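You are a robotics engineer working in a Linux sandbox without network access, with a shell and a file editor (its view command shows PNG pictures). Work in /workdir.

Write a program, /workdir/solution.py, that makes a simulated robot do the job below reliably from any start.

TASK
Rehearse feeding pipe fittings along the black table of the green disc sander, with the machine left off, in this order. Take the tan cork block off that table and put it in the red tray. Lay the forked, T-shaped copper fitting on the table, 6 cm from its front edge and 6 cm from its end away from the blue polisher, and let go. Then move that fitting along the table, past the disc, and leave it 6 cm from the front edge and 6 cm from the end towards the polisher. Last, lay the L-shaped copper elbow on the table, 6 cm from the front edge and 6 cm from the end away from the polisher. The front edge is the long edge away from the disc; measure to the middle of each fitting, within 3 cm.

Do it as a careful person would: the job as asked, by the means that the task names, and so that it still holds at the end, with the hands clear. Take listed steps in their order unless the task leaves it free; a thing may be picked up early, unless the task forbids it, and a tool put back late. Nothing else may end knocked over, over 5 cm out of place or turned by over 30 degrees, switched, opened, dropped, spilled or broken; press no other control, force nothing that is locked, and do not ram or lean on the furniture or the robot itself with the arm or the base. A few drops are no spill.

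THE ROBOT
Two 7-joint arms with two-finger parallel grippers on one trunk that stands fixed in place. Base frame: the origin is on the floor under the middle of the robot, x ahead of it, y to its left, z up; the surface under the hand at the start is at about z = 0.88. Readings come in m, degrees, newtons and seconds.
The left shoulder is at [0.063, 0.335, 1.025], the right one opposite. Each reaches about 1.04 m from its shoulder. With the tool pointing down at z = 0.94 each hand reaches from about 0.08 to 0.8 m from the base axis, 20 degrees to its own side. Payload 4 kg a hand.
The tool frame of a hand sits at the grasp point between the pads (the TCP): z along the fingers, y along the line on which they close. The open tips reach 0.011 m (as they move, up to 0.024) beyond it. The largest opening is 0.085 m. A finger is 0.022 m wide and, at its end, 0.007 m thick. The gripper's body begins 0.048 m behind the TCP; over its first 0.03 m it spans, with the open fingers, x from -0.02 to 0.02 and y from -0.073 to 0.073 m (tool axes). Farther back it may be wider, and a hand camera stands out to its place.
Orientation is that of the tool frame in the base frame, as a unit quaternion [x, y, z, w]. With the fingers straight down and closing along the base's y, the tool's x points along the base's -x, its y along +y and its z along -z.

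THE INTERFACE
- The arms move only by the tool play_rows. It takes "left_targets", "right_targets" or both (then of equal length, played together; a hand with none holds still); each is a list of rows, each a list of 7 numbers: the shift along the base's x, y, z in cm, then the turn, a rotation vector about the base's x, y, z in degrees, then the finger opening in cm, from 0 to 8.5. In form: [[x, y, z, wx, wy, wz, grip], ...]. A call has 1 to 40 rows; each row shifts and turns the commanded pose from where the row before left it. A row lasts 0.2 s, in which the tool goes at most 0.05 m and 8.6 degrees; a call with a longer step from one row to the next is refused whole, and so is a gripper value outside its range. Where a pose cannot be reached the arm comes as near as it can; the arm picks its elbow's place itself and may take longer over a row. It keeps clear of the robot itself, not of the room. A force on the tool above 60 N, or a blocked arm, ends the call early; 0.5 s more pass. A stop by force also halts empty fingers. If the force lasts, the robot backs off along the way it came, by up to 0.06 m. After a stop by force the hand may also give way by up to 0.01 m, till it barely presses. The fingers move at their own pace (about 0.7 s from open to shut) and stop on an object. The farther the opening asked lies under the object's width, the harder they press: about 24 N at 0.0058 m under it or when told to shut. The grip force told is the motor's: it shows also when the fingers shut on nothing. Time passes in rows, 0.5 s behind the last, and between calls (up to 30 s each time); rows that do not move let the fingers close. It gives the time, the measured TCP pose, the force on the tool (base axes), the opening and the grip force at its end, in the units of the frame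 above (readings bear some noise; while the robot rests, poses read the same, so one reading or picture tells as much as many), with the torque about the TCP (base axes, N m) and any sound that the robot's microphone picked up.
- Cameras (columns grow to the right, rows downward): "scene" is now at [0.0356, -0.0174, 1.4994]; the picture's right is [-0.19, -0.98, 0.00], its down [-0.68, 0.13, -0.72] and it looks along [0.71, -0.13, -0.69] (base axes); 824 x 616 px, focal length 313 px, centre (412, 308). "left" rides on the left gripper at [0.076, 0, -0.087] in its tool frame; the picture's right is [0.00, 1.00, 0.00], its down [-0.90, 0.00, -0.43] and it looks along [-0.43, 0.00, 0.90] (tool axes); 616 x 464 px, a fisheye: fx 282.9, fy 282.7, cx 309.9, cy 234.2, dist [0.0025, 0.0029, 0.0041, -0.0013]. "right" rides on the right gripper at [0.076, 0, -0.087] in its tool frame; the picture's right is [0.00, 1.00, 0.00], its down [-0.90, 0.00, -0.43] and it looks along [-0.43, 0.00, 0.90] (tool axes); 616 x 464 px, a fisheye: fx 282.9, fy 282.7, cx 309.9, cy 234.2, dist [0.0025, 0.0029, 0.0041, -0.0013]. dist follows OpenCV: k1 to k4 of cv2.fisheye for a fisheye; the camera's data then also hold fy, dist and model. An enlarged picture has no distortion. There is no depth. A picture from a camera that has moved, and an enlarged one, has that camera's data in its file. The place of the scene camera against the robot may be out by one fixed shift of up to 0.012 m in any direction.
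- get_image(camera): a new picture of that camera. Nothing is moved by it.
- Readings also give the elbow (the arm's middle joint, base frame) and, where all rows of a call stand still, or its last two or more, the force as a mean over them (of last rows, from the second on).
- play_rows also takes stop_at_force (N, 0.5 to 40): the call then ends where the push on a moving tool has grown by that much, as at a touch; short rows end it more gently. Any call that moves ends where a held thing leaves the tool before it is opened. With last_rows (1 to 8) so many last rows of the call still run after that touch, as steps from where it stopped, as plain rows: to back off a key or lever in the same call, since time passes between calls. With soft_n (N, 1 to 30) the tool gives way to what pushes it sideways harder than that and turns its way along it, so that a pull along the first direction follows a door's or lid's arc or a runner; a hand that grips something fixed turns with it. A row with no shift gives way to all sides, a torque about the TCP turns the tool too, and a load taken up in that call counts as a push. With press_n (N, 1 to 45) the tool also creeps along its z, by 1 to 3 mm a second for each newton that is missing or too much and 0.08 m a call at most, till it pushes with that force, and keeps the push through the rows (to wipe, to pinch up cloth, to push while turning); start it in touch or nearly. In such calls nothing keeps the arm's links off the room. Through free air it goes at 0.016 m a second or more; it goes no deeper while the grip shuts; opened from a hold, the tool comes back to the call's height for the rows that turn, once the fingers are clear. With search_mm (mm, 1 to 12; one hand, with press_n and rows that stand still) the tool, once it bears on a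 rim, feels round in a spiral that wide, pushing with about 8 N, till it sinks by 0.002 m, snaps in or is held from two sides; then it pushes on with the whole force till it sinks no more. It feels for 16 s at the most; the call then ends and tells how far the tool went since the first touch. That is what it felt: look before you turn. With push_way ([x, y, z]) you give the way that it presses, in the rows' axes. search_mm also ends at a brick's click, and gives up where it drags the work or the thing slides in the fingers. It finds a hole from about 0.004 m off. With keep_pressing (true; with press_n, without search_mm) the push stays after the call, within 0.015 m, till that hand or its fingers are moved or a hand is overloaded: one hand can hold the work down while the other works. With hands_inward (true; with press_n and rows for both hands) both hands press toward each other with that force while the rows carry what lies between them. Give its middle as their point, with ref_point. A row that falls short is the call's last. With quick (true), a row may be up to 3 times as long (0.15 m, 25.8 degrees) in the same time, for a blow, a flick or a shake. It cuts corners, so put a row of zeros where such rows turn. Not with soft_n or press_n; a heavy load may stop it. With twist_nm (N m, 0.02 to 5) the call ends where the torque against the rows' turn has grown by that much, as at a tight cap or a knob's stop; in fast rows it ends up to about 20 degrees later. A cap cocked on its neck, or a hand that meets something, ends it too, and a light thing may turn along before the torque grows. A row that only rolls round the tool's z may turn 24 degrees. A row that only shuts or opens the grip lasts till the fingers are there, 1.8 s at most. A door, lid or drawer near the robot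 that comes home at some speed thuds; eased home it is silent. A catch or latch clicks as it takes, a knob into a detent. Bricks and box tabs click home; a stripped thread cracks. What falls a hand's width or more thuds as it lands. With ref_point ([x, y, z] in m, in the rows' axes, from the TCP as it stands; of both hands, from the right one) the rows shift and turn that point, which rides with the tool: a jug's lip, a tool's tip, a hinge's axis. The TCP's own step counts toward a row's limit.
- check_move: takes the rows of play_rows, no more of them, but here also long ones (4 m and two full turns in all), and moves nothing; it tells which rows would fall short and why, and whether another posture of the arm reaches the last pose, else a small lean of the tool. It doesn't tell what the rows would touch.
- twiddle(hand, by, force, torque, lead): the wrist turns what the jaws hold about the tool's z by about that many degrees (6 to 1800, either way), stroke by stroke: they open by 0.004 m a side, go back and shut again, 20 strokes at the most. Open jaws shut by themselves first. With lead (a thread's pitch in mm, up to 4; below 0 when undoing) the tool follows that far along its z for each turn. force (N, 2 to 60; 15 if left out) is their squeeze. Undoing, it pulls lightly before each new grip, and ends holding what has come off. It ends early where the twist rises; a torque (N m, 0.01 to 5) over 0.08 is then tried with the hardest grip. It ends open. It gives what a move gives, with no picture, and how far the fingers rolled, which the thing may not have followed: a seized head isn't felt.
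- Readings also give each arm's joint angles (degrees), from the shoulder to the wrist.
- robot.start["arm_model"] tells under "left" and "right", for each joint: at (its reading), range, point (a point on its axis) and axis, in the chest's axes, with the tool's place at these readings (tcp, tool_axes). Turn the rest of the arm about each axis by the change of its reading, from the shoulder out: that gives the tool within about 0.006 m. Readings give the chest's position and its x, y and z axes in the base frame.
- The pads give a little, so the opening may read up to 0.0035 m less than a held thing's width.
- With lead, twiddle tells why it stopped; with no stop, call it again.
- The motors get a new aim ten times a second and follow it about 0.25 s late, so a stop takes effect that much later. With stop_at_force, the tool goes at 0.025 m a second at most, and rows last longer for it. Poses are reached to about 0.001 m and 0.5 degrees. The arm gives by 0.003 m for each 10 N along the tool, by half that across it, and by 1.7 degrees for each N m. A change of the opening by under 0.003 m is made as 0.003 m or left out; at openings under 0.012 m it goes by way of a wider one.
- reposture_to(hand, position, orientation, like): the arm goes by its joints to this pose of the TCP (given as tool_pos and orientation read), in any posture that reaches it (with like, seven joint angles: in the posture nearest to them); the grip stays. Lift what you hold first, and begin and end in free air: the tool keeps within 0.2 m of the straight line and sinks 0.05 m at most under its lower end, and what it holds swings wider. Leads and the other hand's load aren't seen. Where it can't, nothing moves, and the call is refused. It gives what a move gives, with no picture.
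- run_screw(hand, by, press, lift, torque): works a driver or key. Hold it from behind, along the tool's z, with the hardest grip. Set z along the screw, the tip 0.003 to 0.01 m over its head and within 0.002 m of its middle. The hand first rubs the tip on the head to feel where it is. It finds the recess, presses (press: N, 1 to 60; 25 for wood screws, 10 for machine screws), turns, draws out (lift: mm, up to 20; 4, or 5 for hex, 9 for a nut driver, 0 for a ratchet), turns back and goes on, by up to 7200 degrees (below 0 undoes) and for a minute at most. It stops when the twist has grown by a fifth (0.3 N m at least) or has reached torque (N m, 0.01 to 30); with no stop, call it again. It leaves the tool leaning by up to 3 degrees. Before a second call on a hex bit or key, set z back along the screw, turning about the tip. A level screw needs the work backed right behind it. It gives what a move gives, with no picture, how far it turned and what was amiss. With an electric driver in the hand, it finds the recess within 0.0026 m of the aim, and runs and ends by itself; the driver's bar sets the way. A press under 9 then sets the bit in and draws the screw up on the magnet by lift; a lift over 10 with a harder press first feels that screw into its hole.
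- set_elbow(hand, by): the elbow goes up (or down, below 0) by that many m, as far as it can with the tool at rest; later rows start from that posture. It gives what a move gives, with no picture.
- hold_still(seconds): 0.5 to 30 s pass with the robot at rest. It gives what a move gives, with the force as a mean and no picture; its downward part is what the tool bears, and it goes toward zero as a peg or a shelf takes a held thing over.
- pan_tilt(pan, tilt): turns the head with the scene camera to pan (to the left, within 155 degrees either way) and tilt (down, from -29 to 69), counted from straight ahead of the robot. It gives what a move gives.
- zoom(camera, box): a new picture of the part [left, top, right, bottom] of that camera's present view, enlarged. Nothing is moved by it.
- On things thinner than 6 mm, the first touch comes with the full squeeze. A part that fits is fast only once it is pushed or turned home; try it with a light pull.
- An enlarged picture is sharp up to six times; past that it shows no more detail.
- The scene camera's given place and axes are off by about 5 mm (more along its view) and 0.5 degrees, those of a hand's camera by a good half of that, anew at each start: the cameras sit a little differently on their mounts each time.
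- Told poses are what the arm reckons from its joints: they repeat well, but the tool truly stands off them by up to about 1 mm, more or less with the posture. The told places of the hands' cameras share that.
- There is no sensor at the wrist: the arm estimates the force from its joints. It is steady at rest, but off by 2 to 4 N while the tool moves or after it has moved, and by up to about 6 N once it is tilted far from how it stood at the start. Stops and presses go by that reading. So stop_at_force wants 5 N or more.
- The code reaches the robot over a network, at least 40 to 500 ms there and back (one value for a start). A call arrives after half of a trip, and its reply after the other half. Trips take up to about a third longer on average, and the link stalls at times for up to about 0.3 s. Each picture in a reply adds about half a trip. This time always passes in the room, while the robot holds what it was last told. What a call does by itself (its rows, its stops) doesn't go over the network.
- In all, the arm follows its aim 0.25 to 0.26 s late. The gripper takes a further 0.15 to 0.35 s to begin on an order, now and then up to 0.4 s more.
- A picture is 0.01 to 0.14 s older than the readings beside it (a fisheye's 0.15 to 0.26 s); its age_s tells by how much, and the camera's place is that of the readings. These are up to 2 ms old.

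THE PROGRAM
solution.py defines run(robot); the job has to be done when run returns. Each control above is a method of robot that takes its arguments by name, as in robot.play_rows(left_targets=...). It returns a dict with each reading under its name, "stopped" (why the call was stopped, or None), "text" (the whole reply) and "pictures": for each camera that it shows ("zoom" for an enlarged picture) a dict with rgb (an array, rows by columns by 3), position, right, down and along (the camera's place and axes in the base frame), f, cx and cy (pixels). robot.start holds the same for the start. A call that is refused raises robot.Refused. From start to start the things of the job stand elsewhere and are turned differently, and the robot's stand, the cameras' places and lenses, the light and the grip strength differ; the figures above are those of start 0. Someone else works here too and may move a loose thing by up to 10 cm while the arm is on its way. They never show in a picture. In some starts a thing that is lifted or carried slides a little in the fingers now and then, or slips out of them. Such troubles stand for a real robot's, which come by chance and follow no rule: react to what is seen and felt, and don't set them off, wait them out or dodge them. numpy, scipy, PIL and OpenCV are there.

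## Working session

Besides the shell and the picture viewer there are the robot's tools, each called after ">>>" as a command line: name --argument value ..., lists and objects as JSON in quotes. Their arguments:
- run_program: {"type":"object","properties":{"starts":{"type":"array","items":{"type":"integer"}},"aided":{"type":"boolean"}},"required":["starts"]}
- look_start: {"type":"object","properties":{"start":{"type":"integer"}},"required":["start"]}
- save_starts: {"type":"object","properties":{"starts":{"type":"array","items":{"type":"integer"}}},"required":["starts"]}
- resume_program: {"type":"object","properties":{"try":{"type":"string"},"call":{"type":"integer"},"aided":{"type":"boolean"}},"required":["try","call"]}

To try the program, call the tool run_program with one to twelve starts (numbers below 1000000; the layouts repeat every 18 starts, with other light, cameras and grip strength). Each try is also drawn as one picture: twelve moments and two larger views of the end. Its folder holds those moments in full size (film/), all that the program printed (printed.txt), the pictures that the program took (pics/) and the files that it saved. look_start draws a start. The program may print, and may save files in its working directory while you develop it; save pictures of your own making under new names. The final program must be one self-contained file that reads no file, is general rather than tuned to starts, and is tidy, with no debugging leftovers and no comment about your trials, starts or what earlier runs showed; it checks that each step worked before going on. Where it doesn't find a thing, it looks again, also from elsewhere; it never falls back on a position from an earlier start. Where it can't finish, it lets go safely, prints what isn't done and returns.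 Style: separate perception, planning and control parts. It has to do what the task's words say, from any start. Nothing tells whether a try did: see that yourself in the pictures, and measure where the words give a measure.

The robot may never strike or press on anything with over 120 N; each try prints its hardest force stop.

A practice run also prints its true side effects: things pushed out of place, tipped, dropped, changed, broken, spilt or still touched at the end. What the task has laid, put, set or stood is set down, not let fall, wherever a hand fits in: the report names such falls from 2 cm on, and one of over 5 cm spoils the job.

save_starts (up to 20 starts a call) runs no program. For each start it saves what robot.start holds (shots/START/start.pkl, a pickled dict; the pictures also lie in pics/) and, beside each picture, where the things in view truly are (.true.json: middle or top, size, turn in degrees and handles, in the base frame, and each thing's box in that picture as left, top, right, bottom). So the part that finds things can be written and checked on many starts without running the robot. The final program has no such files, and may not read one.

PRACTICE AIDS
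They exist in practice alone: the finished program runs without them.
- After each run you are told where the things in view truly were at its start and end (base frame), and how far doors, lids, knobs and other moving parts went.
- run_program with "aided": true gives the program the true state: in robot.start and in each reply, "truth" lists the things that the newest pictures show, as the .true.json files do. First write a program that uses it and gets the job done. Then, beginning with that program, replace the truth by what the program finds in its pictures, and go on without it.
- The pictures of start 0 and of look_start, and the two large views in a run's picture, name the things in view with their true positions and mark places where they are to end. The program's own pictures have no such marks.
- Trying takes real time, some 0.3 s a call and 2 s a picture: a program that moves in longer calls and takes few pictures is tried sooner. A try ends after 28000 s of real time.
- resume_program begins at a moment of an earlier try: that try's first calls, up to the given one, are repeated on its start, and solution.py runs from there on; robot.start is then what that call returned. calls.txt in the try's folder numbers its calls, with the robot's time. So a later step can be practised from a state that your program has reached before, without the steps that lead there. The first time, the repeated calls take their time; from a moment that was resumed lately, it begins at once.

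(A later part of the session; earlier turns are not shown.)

```bash
cd /workdir; ls; wc -l src/*; cat build.sh; cat src/a_things.py src/b_perception.py
```

```text
build.sh
camlib.py
col.py
meas.py
pics
runs
shots
solution.py
src
start0
t_mask.py
t_perc.py
t_plan.py
truth.py
wire.py
wire2.py
  145 src/a_things.py
  155 src/b_perception.py
  110 src/c_survey.py
  295 src/d_planning.py
  134 src/e_control.py
  247 src/f_job.py
   56 src/z_dev.py
 1142 total
#!/bin/bash
cd /workdir/src; cat a_things.py b_perception.py c_survey.py d_planning.py e_control.py f_job.py > ../solution.py
[ "$1" = dev ] && cat z_dev.py >> ../solution.py
cd ..; python3 -c "import solution" && wc -l solution.py
"""Rehearse feeding pipe fittings along the table of the disc sander.

Parts, in this order: the things of the job, perception, planning, control, the job.
Lengths are in metres and angles in radians, in the base frame unless said otherwise.
"""
from dataclasses import dataclass, replace
from itertools import product

import cv2
import numpy as np
from scipy.spatial import cKDTree
from scipy.spatial.transform import Rotation

DEG = np.pi / 180
SIDES = ("left", "right")


class Trouble(Exception):
    """A step went wrong in a way that a new look and a new try may mend."""


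def wrap(angle, period=2 * np.pi):
    return (angle + period / 2) % period - period / 2


def turned(points, angle):
    """Points (2D or 3D) turned about the vertical."""
    out = np.array(points, float)
    x, y = out[..., 0].copy(), out[..., 1].copy()
    out[..., 0] = x * np.cos(angle) - y * np.sin(angle)
    out[..., 1] = x * np.sin(angle) + y * np.cos(angle)
    return out


def ramp(value, zero, one):
    return np.clip((value - zero) / (one - zero), 0, 1)


# ======================================================================================
# The things of the job
# ======================================================================================

BENCH_HEIGHT = 0.88
TABLE_OVER_BENCH = 0.20
TABLE_DEPTH, TABLE_LENGTH = 0.147, 0.29
BENCH_FRONT = -0.255        # the bench's front edge, from the middle of the sander's table
EDGE_DISTANCE = 0.06        # of a laid fitting from the table's front edge and from its end
PIPE_RADIUS = 0.00875
TRAY_FLOOR = 0.003


@dataclass(frozen=True)
class Place:
    """Where a thing lies: its middle, the height of what bears it, and its turn."""
    x: float
    y: float
    z: float
    yaw: float

    @property
    def point(self):
        return np.array([self.x, self.y, self.z])

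    def to_base(self, points):
        return turned(points, self.yaw) + self.point

    def to_local(self, points):
        return turned(np.asarray(points) - self.point, -self.yaw)

    def distance(self, other):
        return float(np.linalg.norm(self.point - other.point))


@dataclass(frozen=True)
class Hold:
    """A way to pinch a thing, in its own frame; the jaws close across the heading."""
    x: float
    y: float
    heading: float
    width: float
    tip_gap: float
    cost: float = 0.0


@dataclass(frozen=True, eq=False)
class Shape:
    name: str
    paint: str          # the colour that marks it in a picture
    size: tuple
    period: float       # it looks the same after this turn
    slices: tuple       # level outlines (n x 3) that together make up the painted body
    holds: tuple = ()

    @property
    def radius(self):
        return np.hypot(*self.size[:2]) / 2


def level(outline, height):
    return np.c_[outline, np.full(len(outline), height)]


def slab(length, width, bottom, top):
    outline = np.array([[1, 1], [-1, 1], [-1, -1], [1, -1]]) * [length / 2, width / 2]
    return tuple(level(outline, height) for height in np.linspace(bottom, top, 10))


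def pipe(line):
    """The slices of a pipe that lies along a centre line."""
    line = np.array(line)
    normals = turned(np.gradient(line, axis=0), np.pi / 2)
    normals /= np.linalg.norm(normals, axis=1, keepdims=True)
    slices = []
    for angle in np.linspace(-75, 75, 7) * DEG:
        side = normals * PIPE_RADIUS * np.cos(angle)
        outline = np.vstack([line + side, (line - side)[::-1]])
        slices.append(level(outline, PIPE_RADIUS * (1 + np.sin(angle))))
    return tuple(slices)


def elbow_line(corner=0.0135, leg=0.036, bend=0.0145):
    arc = [(corner - bend + bend * np.cos(a), -corner + bend + bend * np.sin(a))
           for a in np.linspace(-90, 0, 9) * DEG]
    return [(corner - leg, -corner), *arc, (corner, leg - corner)]


TABLE = Shape("sander's table", "black", (TABLE_DEPTH, TABLE_LENGTH, 0.0), np.pi,
              slab(TABLE_DEPTH, TABLE_LENGTH, -0.009, 0.0))
TRAY = Shape("red tray", "red", (0.2, 0.15, 0.035), np.pi, slab(0.198, 0.148, 0.003, 0.035))
BLOCK = Shape("cork block", "cork", (0.1, 0.058, 0.028), np.pi, slab(0.095, 0.054, 0.013, 0.027),
              tuple(Hold(x, 0.0, 0.0, 0.058, 0.007, 1500 * x * x)
                    for x in np.linspace(-0.03, 0.03, 7)))
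TEE = Shape("copper tee", "copper", (0.056, 0.039, 0.018), 2 * np.pi,
            pipe([(-0.028, -0.0105), (0.028, -0.0105)]) + pipe([(0, -0.0105), (0, 0.0195)]),
            (Hold(0.0, 0.0, 0.0, 0.039, 0.0025), Hold(0.0, -0.0095, np.pi / 2, 0.056, 0.0025, 0.3)))
ELBOW = Shape("copper elbow", "copper", (0.045, 0.045, 0.018), 2 * np.pi, pipe(elbow_line()),
              (Hold(-0.0135, -0.0135, 0.0, 0.0175, 0.0025),
               Hold(0.0135, 0.0135, np.pi / 2, 0.0175, 0.0025)))


def finger_tip(width):
    """How far the finger tips reach beyond the TCP at this opening."""
    return np.sqrt(0.0575 ** 2 - (width / 2 - 0.0055) ** 2) - 0.033


# ======================================================================================
# Perception
# ======================================================================================

BENCH_COLOUR = np.array([150.0, 122.0, 86.0])     # pictures are balanced to this bench colour
GLINT = 0.007                                     # gaps in a paint up to this wide are glints


def paint_share(paint, colours):
    """How surely (0 to 1) each balanced colour is the named paint."""
    red, green, blue = np.moveaxis(colours, -1, 0)
    redness = red - 1.78 * green + 0.78 * blue
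    yellowness = green - blue
    if paint == "copper":
        lit, shaded = ramp(redness, 14, 26), ramp(red - 1.23 * green, 22, 34)
        return np.maximum(lit, shaded) * ramp(red, 70, 90)
    if paint == "red":
        return ramp(redness, 22, 38)
    if paint == "cork":
        return ramp(yellowness, 20, 32) * ramp(redness, 26, 16) * ramp(redness, -32, -20)
    if paint == "black":
        return ramp(red, 115, 85) * ramp(yellowness, 32, 20) * ramp(blue - red, 28, 16)
    if paint == "green":
        return ramp(green - red, 2, 12) * ramp(yellowness, 15, 30)
    if paint == "blue":
        return ramp(blue - red, 10, 22)
    if paint == "not bench":
        return np.maximum.reduce([ramp(red, 104, 90), ramp(green, 172, 186), ramp(redness, 14, 26)])
    raise ValueError(paint)


class View:
    """A picture with its camera: tells the colour that a point in the room is seen in."""

    def __init__(self, picture, shift=(0, 0, 0), gain=(1, 1, 1)):
        self.colours = (picture["rgb"] * np.asarray(gain)).astype(np.float32)
        self.origin = np.asarray(picture["position"]) + shift
        self.axes = np.array([picture["right"], picture["down"], picture["along"]])
        self.focal = np.array([picture["f"], picture.get("fy", picture["f"])])
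        self.centre = np.array([picture["cx"], picture["cy"]])
        self.fisheye = picture["dist"] if picture.get("model") == "fisheye" else None
        self.clear = np.ones(self.colours.shape[:2], np.uint8)
        if self.fisheye is not None:
            rows, columns = np.indices(self.clear.shape)
            self.clear[np.hypot(columns - self.centre[0], rows - self.centre[1]) > 1.04 * self.focal[0]] = 0

    def project(self, points):
        local = (np.asarray(points) - self.origin) @ self.axes.T
        if self.fisheye is None:
            return local[..., :2] / np.maximum(local[..., 2:], 1e-3) * self.focal + self.centre
        off_axis = np.hypot(local[..., 0], local[..., 1]) + 1e-9
        angle = np.minimum(np.arctan2(off_axis, local[..., 2]), 1.5)
        radius = angle * np.polyval([*self.fisheye[::-1], 1.0], angle ** 2)
        return local[..., :2] * (radius / off_axis)[..., None] * self.focal + self.centre

    def hide(self, points, margin=3):
        """Leave out the part of the picture that the body round these points covers."""
        hull = cv2.convexHull(np.clip(self.project(points), -3000, 3000).astype(np.int32))
        cv2.fillPoly(self.clear, [hull], 0)
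        cv2.polylines(self.clear, [hull], True, 0, 2 * margin)

    def hide_fingers(self, tcp, axes, width):
        tip, inner = finger_tip(width), width / 2
        boxes = [((-0.02, 0.02), (-0.07, 0.07), (-0.09, -0.046))]
        for side in (1, -1):
            boxes.append(((-0.011, 0.011), (side * inner, side * (inner + 0.009)), (tip - 0.045, tip)))
            boxes.append(((-0.02, 0.02), (side * inner, side * (inner + 0.032)), (-0.07, tip - 0.038)))
        for box in boxes:
            points = np.array(list(product(*(np.linspace(*span, 4) for span in box))))
            self.hide(points @ axes.T + tcp)

    def sample(self, points):
        """Colours at a 2D array of points, and whether each of them is in plain view."""
        pixels = self.project(points).astype(np.float32)
        return (cv2.remap(self.colours, pixels, None, cv2.INTER_LINEAR),
                cv2.remap(self.clear, pixels, None, cv2.INTER_NEAREST) > 0)

    def cast(self, points, height):
        """Where the lines of sight through these points meet a level plane."""
        rays = points - self.origin
        return self.origin + rays * ((height - self.origin[2]) / rays[..., 2:])


def level_grid(x, y, z, half, step):
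    """Points on a level plane round (x, y); rows go along x and columns along y."""
    xs, ys = (np.arange(-n, n + 1) * step for n in np.ceil(np.asarray(half) / step).astype(int))
    return np.stack(np.meshgrid(x + xs, y + ys, [z], indexing="ij"), -1)[:, :, 0]


def disc(radius):
    size = 2 * int(round(radius)) + 1
    return cv2.getStructuringElement(cv2.MORPH_ELLIPSE, (size, size))


def colour_gain(view, points):
    """The factors that balance a camera, from points of which most lie on the bare bench."""
    colours, clear = view.sample(points)
    return BENCH_COLOUR / np.median(colours[clear], axis=0)


def silhouette(view, shape, place, grid):
    """Which points of a level grid the thing covers, as this camera sees it."""
    step = grid[1, 0, 0] - grid[0, 0, 0]
    mask = np.zeros(grid.shape[:2], np.uint8)
    for outline in shape.slices:
        cells = (view.cast(place.to_base(outline), grid[0, 0, 2]) - grid[0, 0])[:, 1::-1] / step
        cv2.fillPoly(mask, [np.round(cells * 16).astype(np.int32)], 1, shift=4)
    return mask


def match(view, shape, around, half, yaws, step, allowed, counted):
    """Slide the thing's silhouette over the picture; gives the best place and its score.

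    The score is 1 where all of the silhouette has the thing's paint and a band round it has none.
    allowed(points) tells where its middle may lie, counted(points) which parts of the picture count.
    """
    height = around.z + np.mean([outline[0, 2] for outline in shape.slices])
    band = max(2, round(min(0.25 * shape.radius, 0.02) / step))
    extent = shape.radius + shape.size[2] + band * step
    patch = level_grid(around.x, around.y, height, (extent, extent), step)
    margin = len(patch) // 2
    area = level_grid(around.x, around.y, height, np.add(half, margin * step), step)
    colours, clear = view.sample(area)
    share = cv2.morphologyEx(paint_share(shape.paint, colours), cv2.MORPH_CLOSE, disc(GLINT / 2 / step))
    evidence = ((2 * share - 1) * (clear & counted(area))).astype(np.float32)
    middles = area[margin:-margin, margin:-margin]
    barred = ~allowed(middles)
    best = (around, -1.0)
    for yaw in yaws:
        inside = silhouette(view, shape, replace(around, yaw=yaw), patch)
        ring = cv2.dilate(inside, disc(band)) - inside
        template = (inside / inside.sum() - ring / ring.sum()).astype(np.float32) / 2
        scores = cv2.matchTemplate(evidence, template, cv2.TM_CCORR)
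        scores[barred] = -1
        cell = np.unravel_index(scores.argmax(), scores.shape)
        if scores[cell] > best[1]:
            best = (Place(*middles[cell][:2], around.z, yaw), float(scores[cell]))
    return best


def everywhere(points):
    return np.ones(points.shape[:-1], bool)


def find(view, shape, around, half, allowed=everywhere, counted=everywhere):
    """Search for the thing within half (x, y) of a place, from coarse to fine."""
    step, turn = shape.radius / 16, 10 * DEG
    place, score = match(view, shape, around, half, np.arange(0, shape.period, turn), step, allowed, counted)
    for finer in (2.5, 2.5):
        yaws = place.yaw + np.linspace(-turn, turn, 9)
        place, score = match(view, shape, place, (2 * step, 2 * step), yaws, step / finer, allowed, counted)
        step, turn = step / finer, turn / 4
    return place, score
```

```bash
cd /workdir; cat src/c_survey.py src/d_planning.py
```

```text
@dataclass
class Layout:
    """What is known of the room. The table's frame has x towards the disc."""
    table: Place
    polisher_y: float       # along the table, from its middle
    things: dict
    clutter: np.ndarray     # points (n x 2) of the bench that other low things cover

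    @property
    def bench_height(self):
        return self.table.z - TABLE_OVER_BENCH

    def spot(self, towards_polisher):
        """The place on the table that is 6 cm from its front edge and from one of its ends."""
        end = np.sign(self.polisher_y) * (1 if towards_polisher else -1)
        local = [EDGE_DISTANCE - TABLE_DEPTH / 2, end * (TABLE_LENGTH / 2 - EDGE_DISTANCE), 0]
        return Place(*self.table.to_base(local), self.table.yaw)

    def over_table(self, points, margin=0.0):
        local = np.abs(self.table.to_local(points))
        return (local[..., 0] < TABLE_DEPTH / 2 + margin) & (local[..., 1] < TABLE_LENGTH / 2 + margin)

    def over_tray(self, points, margin=0.0):
        if TRAY not in self.things:
            return ~everywhere(points)
        local = np.abs(self.things[TRAY].to_local(points))
        return (local[..., 0] < TRAY.size[0] / 2 + margin) & (local[..., 1] < TRAY.size[1] / 2 + margin)

    def over_free_bench(self, points):
        """Whether points lie over the bench, in front of the machines or between them."""
        x, y, _ = np.moveaxis(self.table.to_local(points), -1, 0)
        in_front = (x < -0.02) & (y * np.sign(self.polisher_y) > -0.35) | (x < -0.11)
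        between = (x < 0.25) & (np.abs(y) > 0.14) & (np.abs(y) < 0.35)
        return (x > BENCH_FRONT) & (np.abs(y) < 0.8) & (in_front | between)

    def on_table(self, shape):
        return shape in self.things and abs(self.things[shape].z - self.table.z) < 0.02


SURE = 0.55       # the least score of a sighting


def painted_points(view, paint, grid):
    colours, clear = view.sample(grid)
    mask = ((paint_share(paint, colours) > 0.5) & clear).astype(np.uint8)
    return grid[cv2.morphologyEx(mask, cv2.MORPH_OPEN, disc(1)) > 0]


def find_table(view, around, half):
    """The black table, with the x of its frame pointing away from the robot."""
    place, score = find(view, TABLE, around, half)
    return replace(place, yaw=wrap(place.yaw, np.pi)), score


def find_machines(view):
    """The table at the green sander and the offset of the blue polisher along it, or None."""
    height = BENCH_HEIGHT + TABLE_OVER_BENCH
    green = painted_points(view, "green", level_grid(0.65, 0.0, height, (0.3, 0.6), 0.005))
    if len(green) < 100:
        return None
    table, score = find_table(view, Place(*np.median(green, axis=0), 0.0), (0.2, 0.1))
    blue = painted_points(view, "blue", level_grid(table.x + 0.05, table.y, height - 0.06, (0.12, 0.8), 0.005))
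    if score < 0.4 or len(blue) < 100:
        return None
    return table, float(np.median(table.to_local(blue)[:, 1]))


def measure_table(view, rough):
    """The table from near by. Its known size tells whether it is at the expected height."""
    fits = [find_table(view, replace(rough, z=rough.z + rise), (0.04, 0.04))
            for rise in np.linspace(-0.03, 0.03, 5)]
    return max(fits, key=lambda fit: fit[1] - 2 * abs(fit[0].z - rough.z))


def find_thing(view, layout, shape, around, half):
    """The best sighting of a loose thing on the surface at around's height, with its score."""
    if abs(around.z - layout.table.z) < 0.02:
        def allowed(points):
            return layout.over_table(points, 0.005)

        def counted(points):
            return layout.over_table(view.cast(points, layout.table.z), -0.002)
    else:
        allowed = layout.over_free_bench

        def counted(points):
            return everywhere(points) if shape.paint != "copper" else ~layout.over_tray(points, 0.008)

    place, score = find(view, shape, around, half, allowed, counted)
    rival = {TEE: ELBOW, ELBOW: TEE}.get(shape)
    if rival and find(view, rival, place, (0.02, 0.02), allowed, counted)[1] > score:
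        def elsewhere(points):
            return allowed(points) & (np.linalg.norm((points - place.point)[..., :2], axis=-1) > 0.03)
        return find(view, shape, around, half, elsewhere, counted)
    return place, score


def find_clutter(view, layout):
    """Points of the bench that things other than those of the job stand on."""
    grid = level_grid(layout.table.x - 0.1, layout.table.y, layout.bench_height + 0.02, (0.2, 0.7), 0.003)
    points = painted_points(view, "not bench", grid)
    keep = layout.over_free_bench(points - [0.015, 0, 0]) & layout.over_free_bench(points)
    keep &= ~layout.over_table(view.cast(points, layout.table.z), 0.01) & ~layout.over_tray(points, 0.025)
    for shape, place in layout.things.items():
        if shape is not TRAY and not layout.on_table(shape):
            local = np.abs(place.to_local(points))[:, :2]
            keep &= np.any(local > np.array(shape.size[:2]) / 2 + 0.01, axis=1)
    return points[keep, :2]


# ======================================================================================
# Planning
#
# A pose is [x, y, z, spin, lean_x, lean_y]: the TCP, the heading of the side of the hand
# that bears its camera, and the angle by which the fingers point away from straight down,
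# as a level vector. The spin isn't wrapped, so that paths respect the last joint's ends.
# ======================================================================================

SHUT = 0.0
WIDE_OPEN = 0.085
PITCHES = np.array([-30, -15, 0, 10, 20, 30, 40, 50, 60]) * DEG
HOVER, NEAR, RAISED = 0.09, 0.04, 0.022       # distances of the hand from where it works
CLUTTER_HEIGHT = 0.04


def tool_axes(poses):
    """The tool's axes (as columns) at one or many poses."""
    flat = np.reshape(poses, (-1, 6))
    lean = Rotation.from_rotvec(np.c_[flat[:, 5], -flat[:, 4], np.zeros(len(flat))])
    spin = Rotation.from_rotvec(np.outer(flat[:, 3], [0, 0, 1]))
    return ((lean * spin).as_matrix() * [1, -1, -1]).reshape(*np.shape(poses)[:-1], 3, 3)


def shifted(poses, shift):
    out = np.array(poses, float)
    out[..., :3] += shift
    return out


def backed(poses, distance):
    return shifted(poses, -distance * tool_axes(poses)[..., 2])


def span(start, end):
    """The shift and the turn from one pose to another."""
    change = end - start
    return np.linalg.norm(change[:3]), abs(change[3]) + np.linalg.norm(change[4:])


def effort(start, end):
    shift, turn = span(start, end)
    return np.hypot(shift, 0.15 * turn)


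def unit(vectors):
    return vectors / (np.linalg.norm(vectors, axis=-1, keepdims=True) + 1e-12)


class Arm:
    """An arm's reach, reckoned with its elbow up."""

    def __init__(self, side, model, chest):
        joints = np.array(model["point"])
        self.side = side
        self.shoulder = joints[1] + chest
        self.upper = np.linalg.norm(joints[3] - joints[1])
        self.fore = np.linalg.norm(joints[5] - joints[3])
        self.hand = np.linalg.norm(np.array(model["tcp"]) - joints[5])

    def posture(self, poses):
        """The wrist, the forearm's direction, the bends of elbow and wrist and the hand's roll."""
        axes = tool_axes(poses)
        wrist = poses[..., :3] - self.hand * axes[..., 2]
        way = wrist - self.shoulder
        length = np.linalg.norm(way, axis=-1)
        elbow_bend = np.arccos(np.clip((length ** 2 - self.upper ** 2 - self.fore ** 2)
                                       / (2 * self.upper * self.fore), -1, 1))
        azimuth = np.arctan2(way[..., 1], way[..., 0])
        slope = np.arcsin(way[..., 2] / length) - np.arctan2(self.upper * np.sin(elbow_bend),
                                                             self.fore + self.upper * np.cos(elbow_bend))
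        forearm = np.stack([np.cos(slope) * np.cos(azimuth), np.cos(slope) * np.sin(azimuth), np.sin(slope)], -1)
        wrist_bend = np.arccos(np.clip(np.sum(forearm * axes[..., 2], -1), -1, 1))
        hinge = unit(np.cross(forearm, axes[..., 2]))
        roll = np.arctan2(np.sum(axes[..., 0] * hinge, -1), -np.sum(axes[..., 1] * hinge, -1))
        plain_roll = poses[..., 3] - azimuth
        return wrist, forearm, elbow_bend, wrist_bend, plain_roll + wrap(roll - plain_roll)

    def unwound(self, poses):
        """The same poses, with the spins at which the last joint is within its range."""
        out = np.array(poses, float)
        roll = self.posture(out)[4]
        out[..., 3] += wrap(roll) - roll
        return out

    def strain(self, poses):
        """0 where the joints are at ease, 1 where one is as near its end as it may come."""
        _, _, elbow_bend, wrist_bend, roll = self.posture(poses)
        eased = [(elbow_bend, 45, 20), (elbow_bend, 120, 138), (wrist_bend, 98, 114), (wrist_bend, 35, 18),
                 (np.abs(roll), 125, 162)]
        return np.max([np.maximum((angle / DEG - ease) / (end - ease), 0) for angle, ease, end in eased], axis=0)

    def rest_pose(self):
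        azimuth = np.sign(self.shoulder[1]) * 45 * DEG
        return np.array([*(self.shoulder + turned([0.27, 0, 0.17], azimuth)), azimuth, 0, 0])


def finger_balls(opening):
    """Balls (x, y, z, radius in the tool's frame) that stand for the two finger tips."""
    tip, inner = finger_tip(opening), opening / 2
    return np.array([(x, side * (inner + radius), tip - back, radius)
                     for x in (-0.007, 0.007) for side in (1, -1)
                     for back, radius in ((0.004, 0.004), (0.02, 0.005))])


def hand_balls(opening):
    """Balls that stand for the rest of the hand, its cameras and the wrist."""
    tip, inner = finger_tip(opening), opening / 2
    knuckles = [(x, side * y, z, 0.009) for x in (-0.011, 0.011) for side in (1, -1)
                for y, z in ((inner + 0.022, tip - 0.046), (0.054 + 0.06 * opening, -0.066 - 0.25 * opening))]
    column = [(0, 0, -0.075, 0.032), (0, 0, -0.11, 0.04), (0, 0, -0.15, 0.046), (0, 0, -0.19, 0.047),
              (0, 0, -0.23, 0.052), (0, 0, -0.3, 0.08)]
    cameras = [(0.081, 0, -0.1, 0.024), (-0.036, 0, -0.098, 0.022), (-0.036, 0, -0.125, 0.022),
               *((0.058, y, -0.143, 0.021) for y in (-0.03, 0, 0.03))]
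    return np.array(knuckles + column + cameras)


def thing_balls(shape):
    """Balls that stand for a thing, in its own frame."""
    radius = shape.size[2] / 2
    xs, ys = (np.linspace(radius - side / 2, side / 2 - radius, count) for side, count in zip(shape.size, (3, 2)))
    return np.array([(x, y, radius, radius) for x in xs for y in ys])


class Obstacles:
    """The room as boxes, to keep one arm clear of; the thing being handled is left out."""

    def __init__(self, layout, arm, idle_arm, handled=None):
        table, low = layout.table, -TABLE_OVER_BENCH
        polisher, far = layout.polisher_y, -np.sign(layout.polisher_y)
        origin, idle = Place(0, 0, 0, 0), Place(*idle_arm.rest_pose()[:4])
        self.arm = arm
        self.surfaces = [(table, (BENCH_FRONT, 0.6), (-2, 2), (low - 0.2, low)),
                         (table, (-TABLE_DEPTH / 2, TABLE_DEPTH / 2), (-TABLE_LENGTH / 2, TABLE_LENGTH / 2), (-0.01, 0))]
        self.machines = [(table, (-0.016, 0.36), (-0.13, 0.13), (low, -0.05)),            # base and buttons
                         (table, (0.077, 0.1), (-0.118, 0.118), (-0.1, 0.138)),           # disc
                         (table, (0.095, 0.36), (-0.136, 0.136), (-0.1, 0.157)),          # guard and motor
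                         (table, (-0.02, 0.2), (polisher - 0.11, polisher + 0.11), (low, 0.07)),
                         (table, (-0.11, 0.4), (far * 0.36, far * 0.8), (low, low + 0.06)),  # next machine
                         (table, (-0.12, 0.4), (far * 0.43, far * 0.8), (low, 0.4)),
                         (origin, (-0.1, 0.08), (-0.08, 0.08), (0.5, 1.6)),               # the robot's head
                         (idle, (-0.07, 0.11), (-0.08, 0.08), (-0.02, 0.4))]
        self.loose = []
        for shape, place in layout.things.items():
            x, y, height = shape.size[0] / 2, shape.size[1] / 2, (0, shape.size[2])
            if shape is TRAY:
                self.loose += [(place, (-x, x), (s * (y - 0.004), s * y), height) for s in (1, -1)]
                self.loose += [(place, (s * (x - 0.004), s * x), (-y, y), height) for s in (1, -1)]
            elif shape is not handled:
                self.loose.append((place, (-x, x), (-y, y), height))
        self.clutter = cKDTree(layout.clutter) if len(layout.clutter) else None
        self.clutter_top = layout.bench_height + CLUTTER_HEIGHT

    @staticmethod
    def _box_gaps(boxes, centres):
        gaps = np.full(centres.shape[:-1], np.inf)
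        for frame, *spans in boxes:
            spans = np.array(spans)
            beyond = np.abs(frame.to_local(centres) - spans.mean(1)) - np.abs(spans[:, 1] - spans[:, 0]) / 2
            gap = np.linalg.norm(np.maximum(beyond, 0), axis=-1) + np.minimum(beyond.max(-1), 0)
            gaps = np.minimum(gaps, gap)
        return gaps

    def clearances(self, poses, opening, load=None, landing=False):
        """The least gaps to fixed things and to loose things at each pose.

        When landing, the finger tips and the load may touch the bench and the table.
        """
        low = finger_balls(opening) if load is None else np.vstack([finger_balls(opening), load])
        balls = np.vstack([low, hand_balls(opening)])
        centres = np.einsum("...ij,nj->...ni", tool_axes(poses), balls[:, :3]) + poses[..., None, :3]
        wrist, forearm = self.arm.posture(poses)[:2]
        centres = np.concatenate([centres, (wrist - 0.13 * forearm)[..., None, :]], axis=-2)
        radii = np.append(balls[:, 3], 0.055)
        to_surfaces = self._box_gaps(self.surfaces, centres)
        if landing:
            to_surfaces[..., :len(low)] = np.inf
        to_fixed = np.minimum(to_surfaces, self._box_gaps(self.machines, centres))
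        to_loose = self._box_gaps(self.loose, centres)
        if self.clutter is not None:
            above = centres[..., 2] - self.clutter_top
            close = above < 0.08
            aside = self.clutter.query(centres[close][:, :2])[0]
            to_loose[close] = np.minimum(to_loose[close], np.hypot(aside, np.maximum(above[close], 0)))
        return (to_fixed - radii).min(-1), (to_loose - radii).min(-1)


def crowding(gaps, comfortable):
    """0 for a comfortable gap, rising ever faster to 1 for none."""
    lack = np.maximum(1 - gaps / comfortable, 0)
    return (lack ** 2 + lack ** 6) / 2


@dataclass(frozen=True)
class Grasp:
    """A hold taken with one hand, pitched about the line on which the jaws close."""
    side: str
    shape: Shape
    hold: Hold
    heading: float
    pitch: float
    opening: float

    @property
    def cost(self):
        return self.hold.cost + (self.pitch / (50 * DEG)) ** 2 + (0.4 if self.pitch < 0 else 0)

    def pose(self, place):
        """The hand's pose when the thing lies at that place."""
        sine, cosine, tip = np.sin(self.pitch), np.cos(self.pitch), finger_tip(self.hold.width)
        half_finger = 0.011
        offset = [(half_finger - tip) * sine, 0, self.hold.tip_gap + half_finger * abs(sine) + tip * cosine]
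        tcp = place.to_base(turned(offset, self.heading) + [self.hold.x, self.hold.y, 0])
        spin = place.yaw + self.heading
        return np.array([*tcp, spin, *turned([self.pitch, 0], spin)])

    def load(self):
        """The held thing as balls in the tool's frame."""
        pose, balls = self.pose(Place(0, 0, 0, 0)), thing_balls(self.shape)
        return np.c_[(balls[:, :3] - pose[:3]) @ tool_axes(pose), balls[:, 3]]


def grasps_of(shape, side):
    return [Grasp(side, shape, hold, hold.heading + flip, pitch, min(hold.width + 0.022, WIDE_OPEN))
            for hold in shape.holds for flip in (0, np.pi) for pitch in PITCHES]


def station_costs(obstacles, grasp, poses, load=None):
    """How awkward it is to work at each of these poses; infinite where it can't be done."""
    stages = np.stack([poses, shifted(poses, [0, 0, RAISED]), backed(poses, NEAR), backed(poses, HOVER)], 1)
    strain = obstacles.arm.strain(stages).max(1)
    to_fixed, to_loose = (gaps.min(1) for gaps in obstacles.clearances(stages, grasp.opening, load, landing=True))
    costs = 2 * strain ** 2 + 16 * crowding(to_fixed, 0.028) + 10 * crowding(to_loose, 0.02)
    return np.where((strain < 1) & (to_fixed > 0.004), costs, np.inf)


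def plan_transfer(obstacles, hand_poses, shape, source, goals, shunned=()):
    """The best grasp for taking a thing from its source to one of the goals, and that goal."""
    starts = []
    for side, room in obstacles.items():
        for grasp in grasps_of(shape, side):
            pose = room.arm.unwound(grasp.pose(source))
            cost = grasp.cost + station_costs(room, grasp, pose[None])[0] + 2.0 * shunned.count(grasp)
            starts.append((cost + 0.8 * effort(hand_poses[side], backed(pose, HOVER)), grasp, pose))
    best_cost, best = np.inf, None
    for cost, grasp, pose in sorted(starts, key=lambda start: start[0]):
        if cost >= best_cost:
            break
        room = obstacles[grasp.side]
        ends = room.arm.unwound([grasp.pose(goal) for goal in goals])
        costs = cost + station_costs(room, grasp, ends, grasp.load()) + 0.25 * np.abs(ends[:, 3] - pose[3])
        if costs.min() < best_cost:
            best_cost, best = costs.min(), (grasp, goals[costs.argmin()])
    return best


def plan_routes(obstacles, layout, start, end, opening, load=None):
    """Clear paths (lists of poses) from start to end, the better ones first."""
    ends_gaps = obstacles.clearances(np.array([start, end]), opening, load)
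    least_fixed, least_loose = (min(0.012, gaps.min() - 0.003) for gaps in ends_gaps)
    most_strain = max(1.0, obstacles.arm.strain(np.array([start, end])).max() + 0.05)

    def leg_cost(first, last):
        poses = np.linspace(first, last, 2 + int(effort(first, last) / 0.012))
        strain = obstacles.arm.strain(poses)
        to_fixed, to_loose = obstacles.clearances(poses, opening, load)
        if strain.max() > most_strain or to_fixed.min() < least_fixed or to_loose.min() < least_loose:
            return np.inf
        rate = 1 + strain ** 2 + 24 * crowding(to_fixed, 0.045) + 24 * crowding(to_loose, 0.03)
        if load is not None:
            rate += 2 * ramp(layout.table.to_local(poses[:, :3])[:, 0], BENCH_FRONT + 0.12, BENCH_FRONT)
        return effort(first, last) * rate.mean()

    def ways_out(pose):
        heights = {pose[2], pose[2] + 0.045, *(max(pose[2], layout.table.z + rise) for rise in (0.06, 0.11))}
        vias = [shifted(pose, turned([-back, 0, height - pose[2]], layout.table.yaw))
                for height in sorted(heights) for back in (-0.05, 0, 0.05, 0.11, 0.17)]
        return [(cost, via) for via in vias if (cost := leg_cost(pose, via)) < np.inf]

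    pairs = [(out + into, first, last) for out, first in ways_out(start) for into, last in ways_out(end)]
    routes = []
    for cost, first, last in sorted(pairs, key=lambda pair: pair[0] + effort(pair[1], pair[2])):
        if len(routes) >= 4 and cost + effort(first, last) > routes[0][0]:
            break
        cost += leg_cost(first, last)
        if cost < np.inf:
            routes.append((cost, [first, last, end]))
            routes.sort(key=lambda route: route[0])
    return [route for _, route in routes[:4]]


def table_view_pose(table):
    """A pose in front of the table from which the hand's camera sees all of it."""
    return np.array([*table.to_base([-0.115, 0, 0.13]), table.yaw, *turned([36 * DEG, 0], table.yaw)])
```

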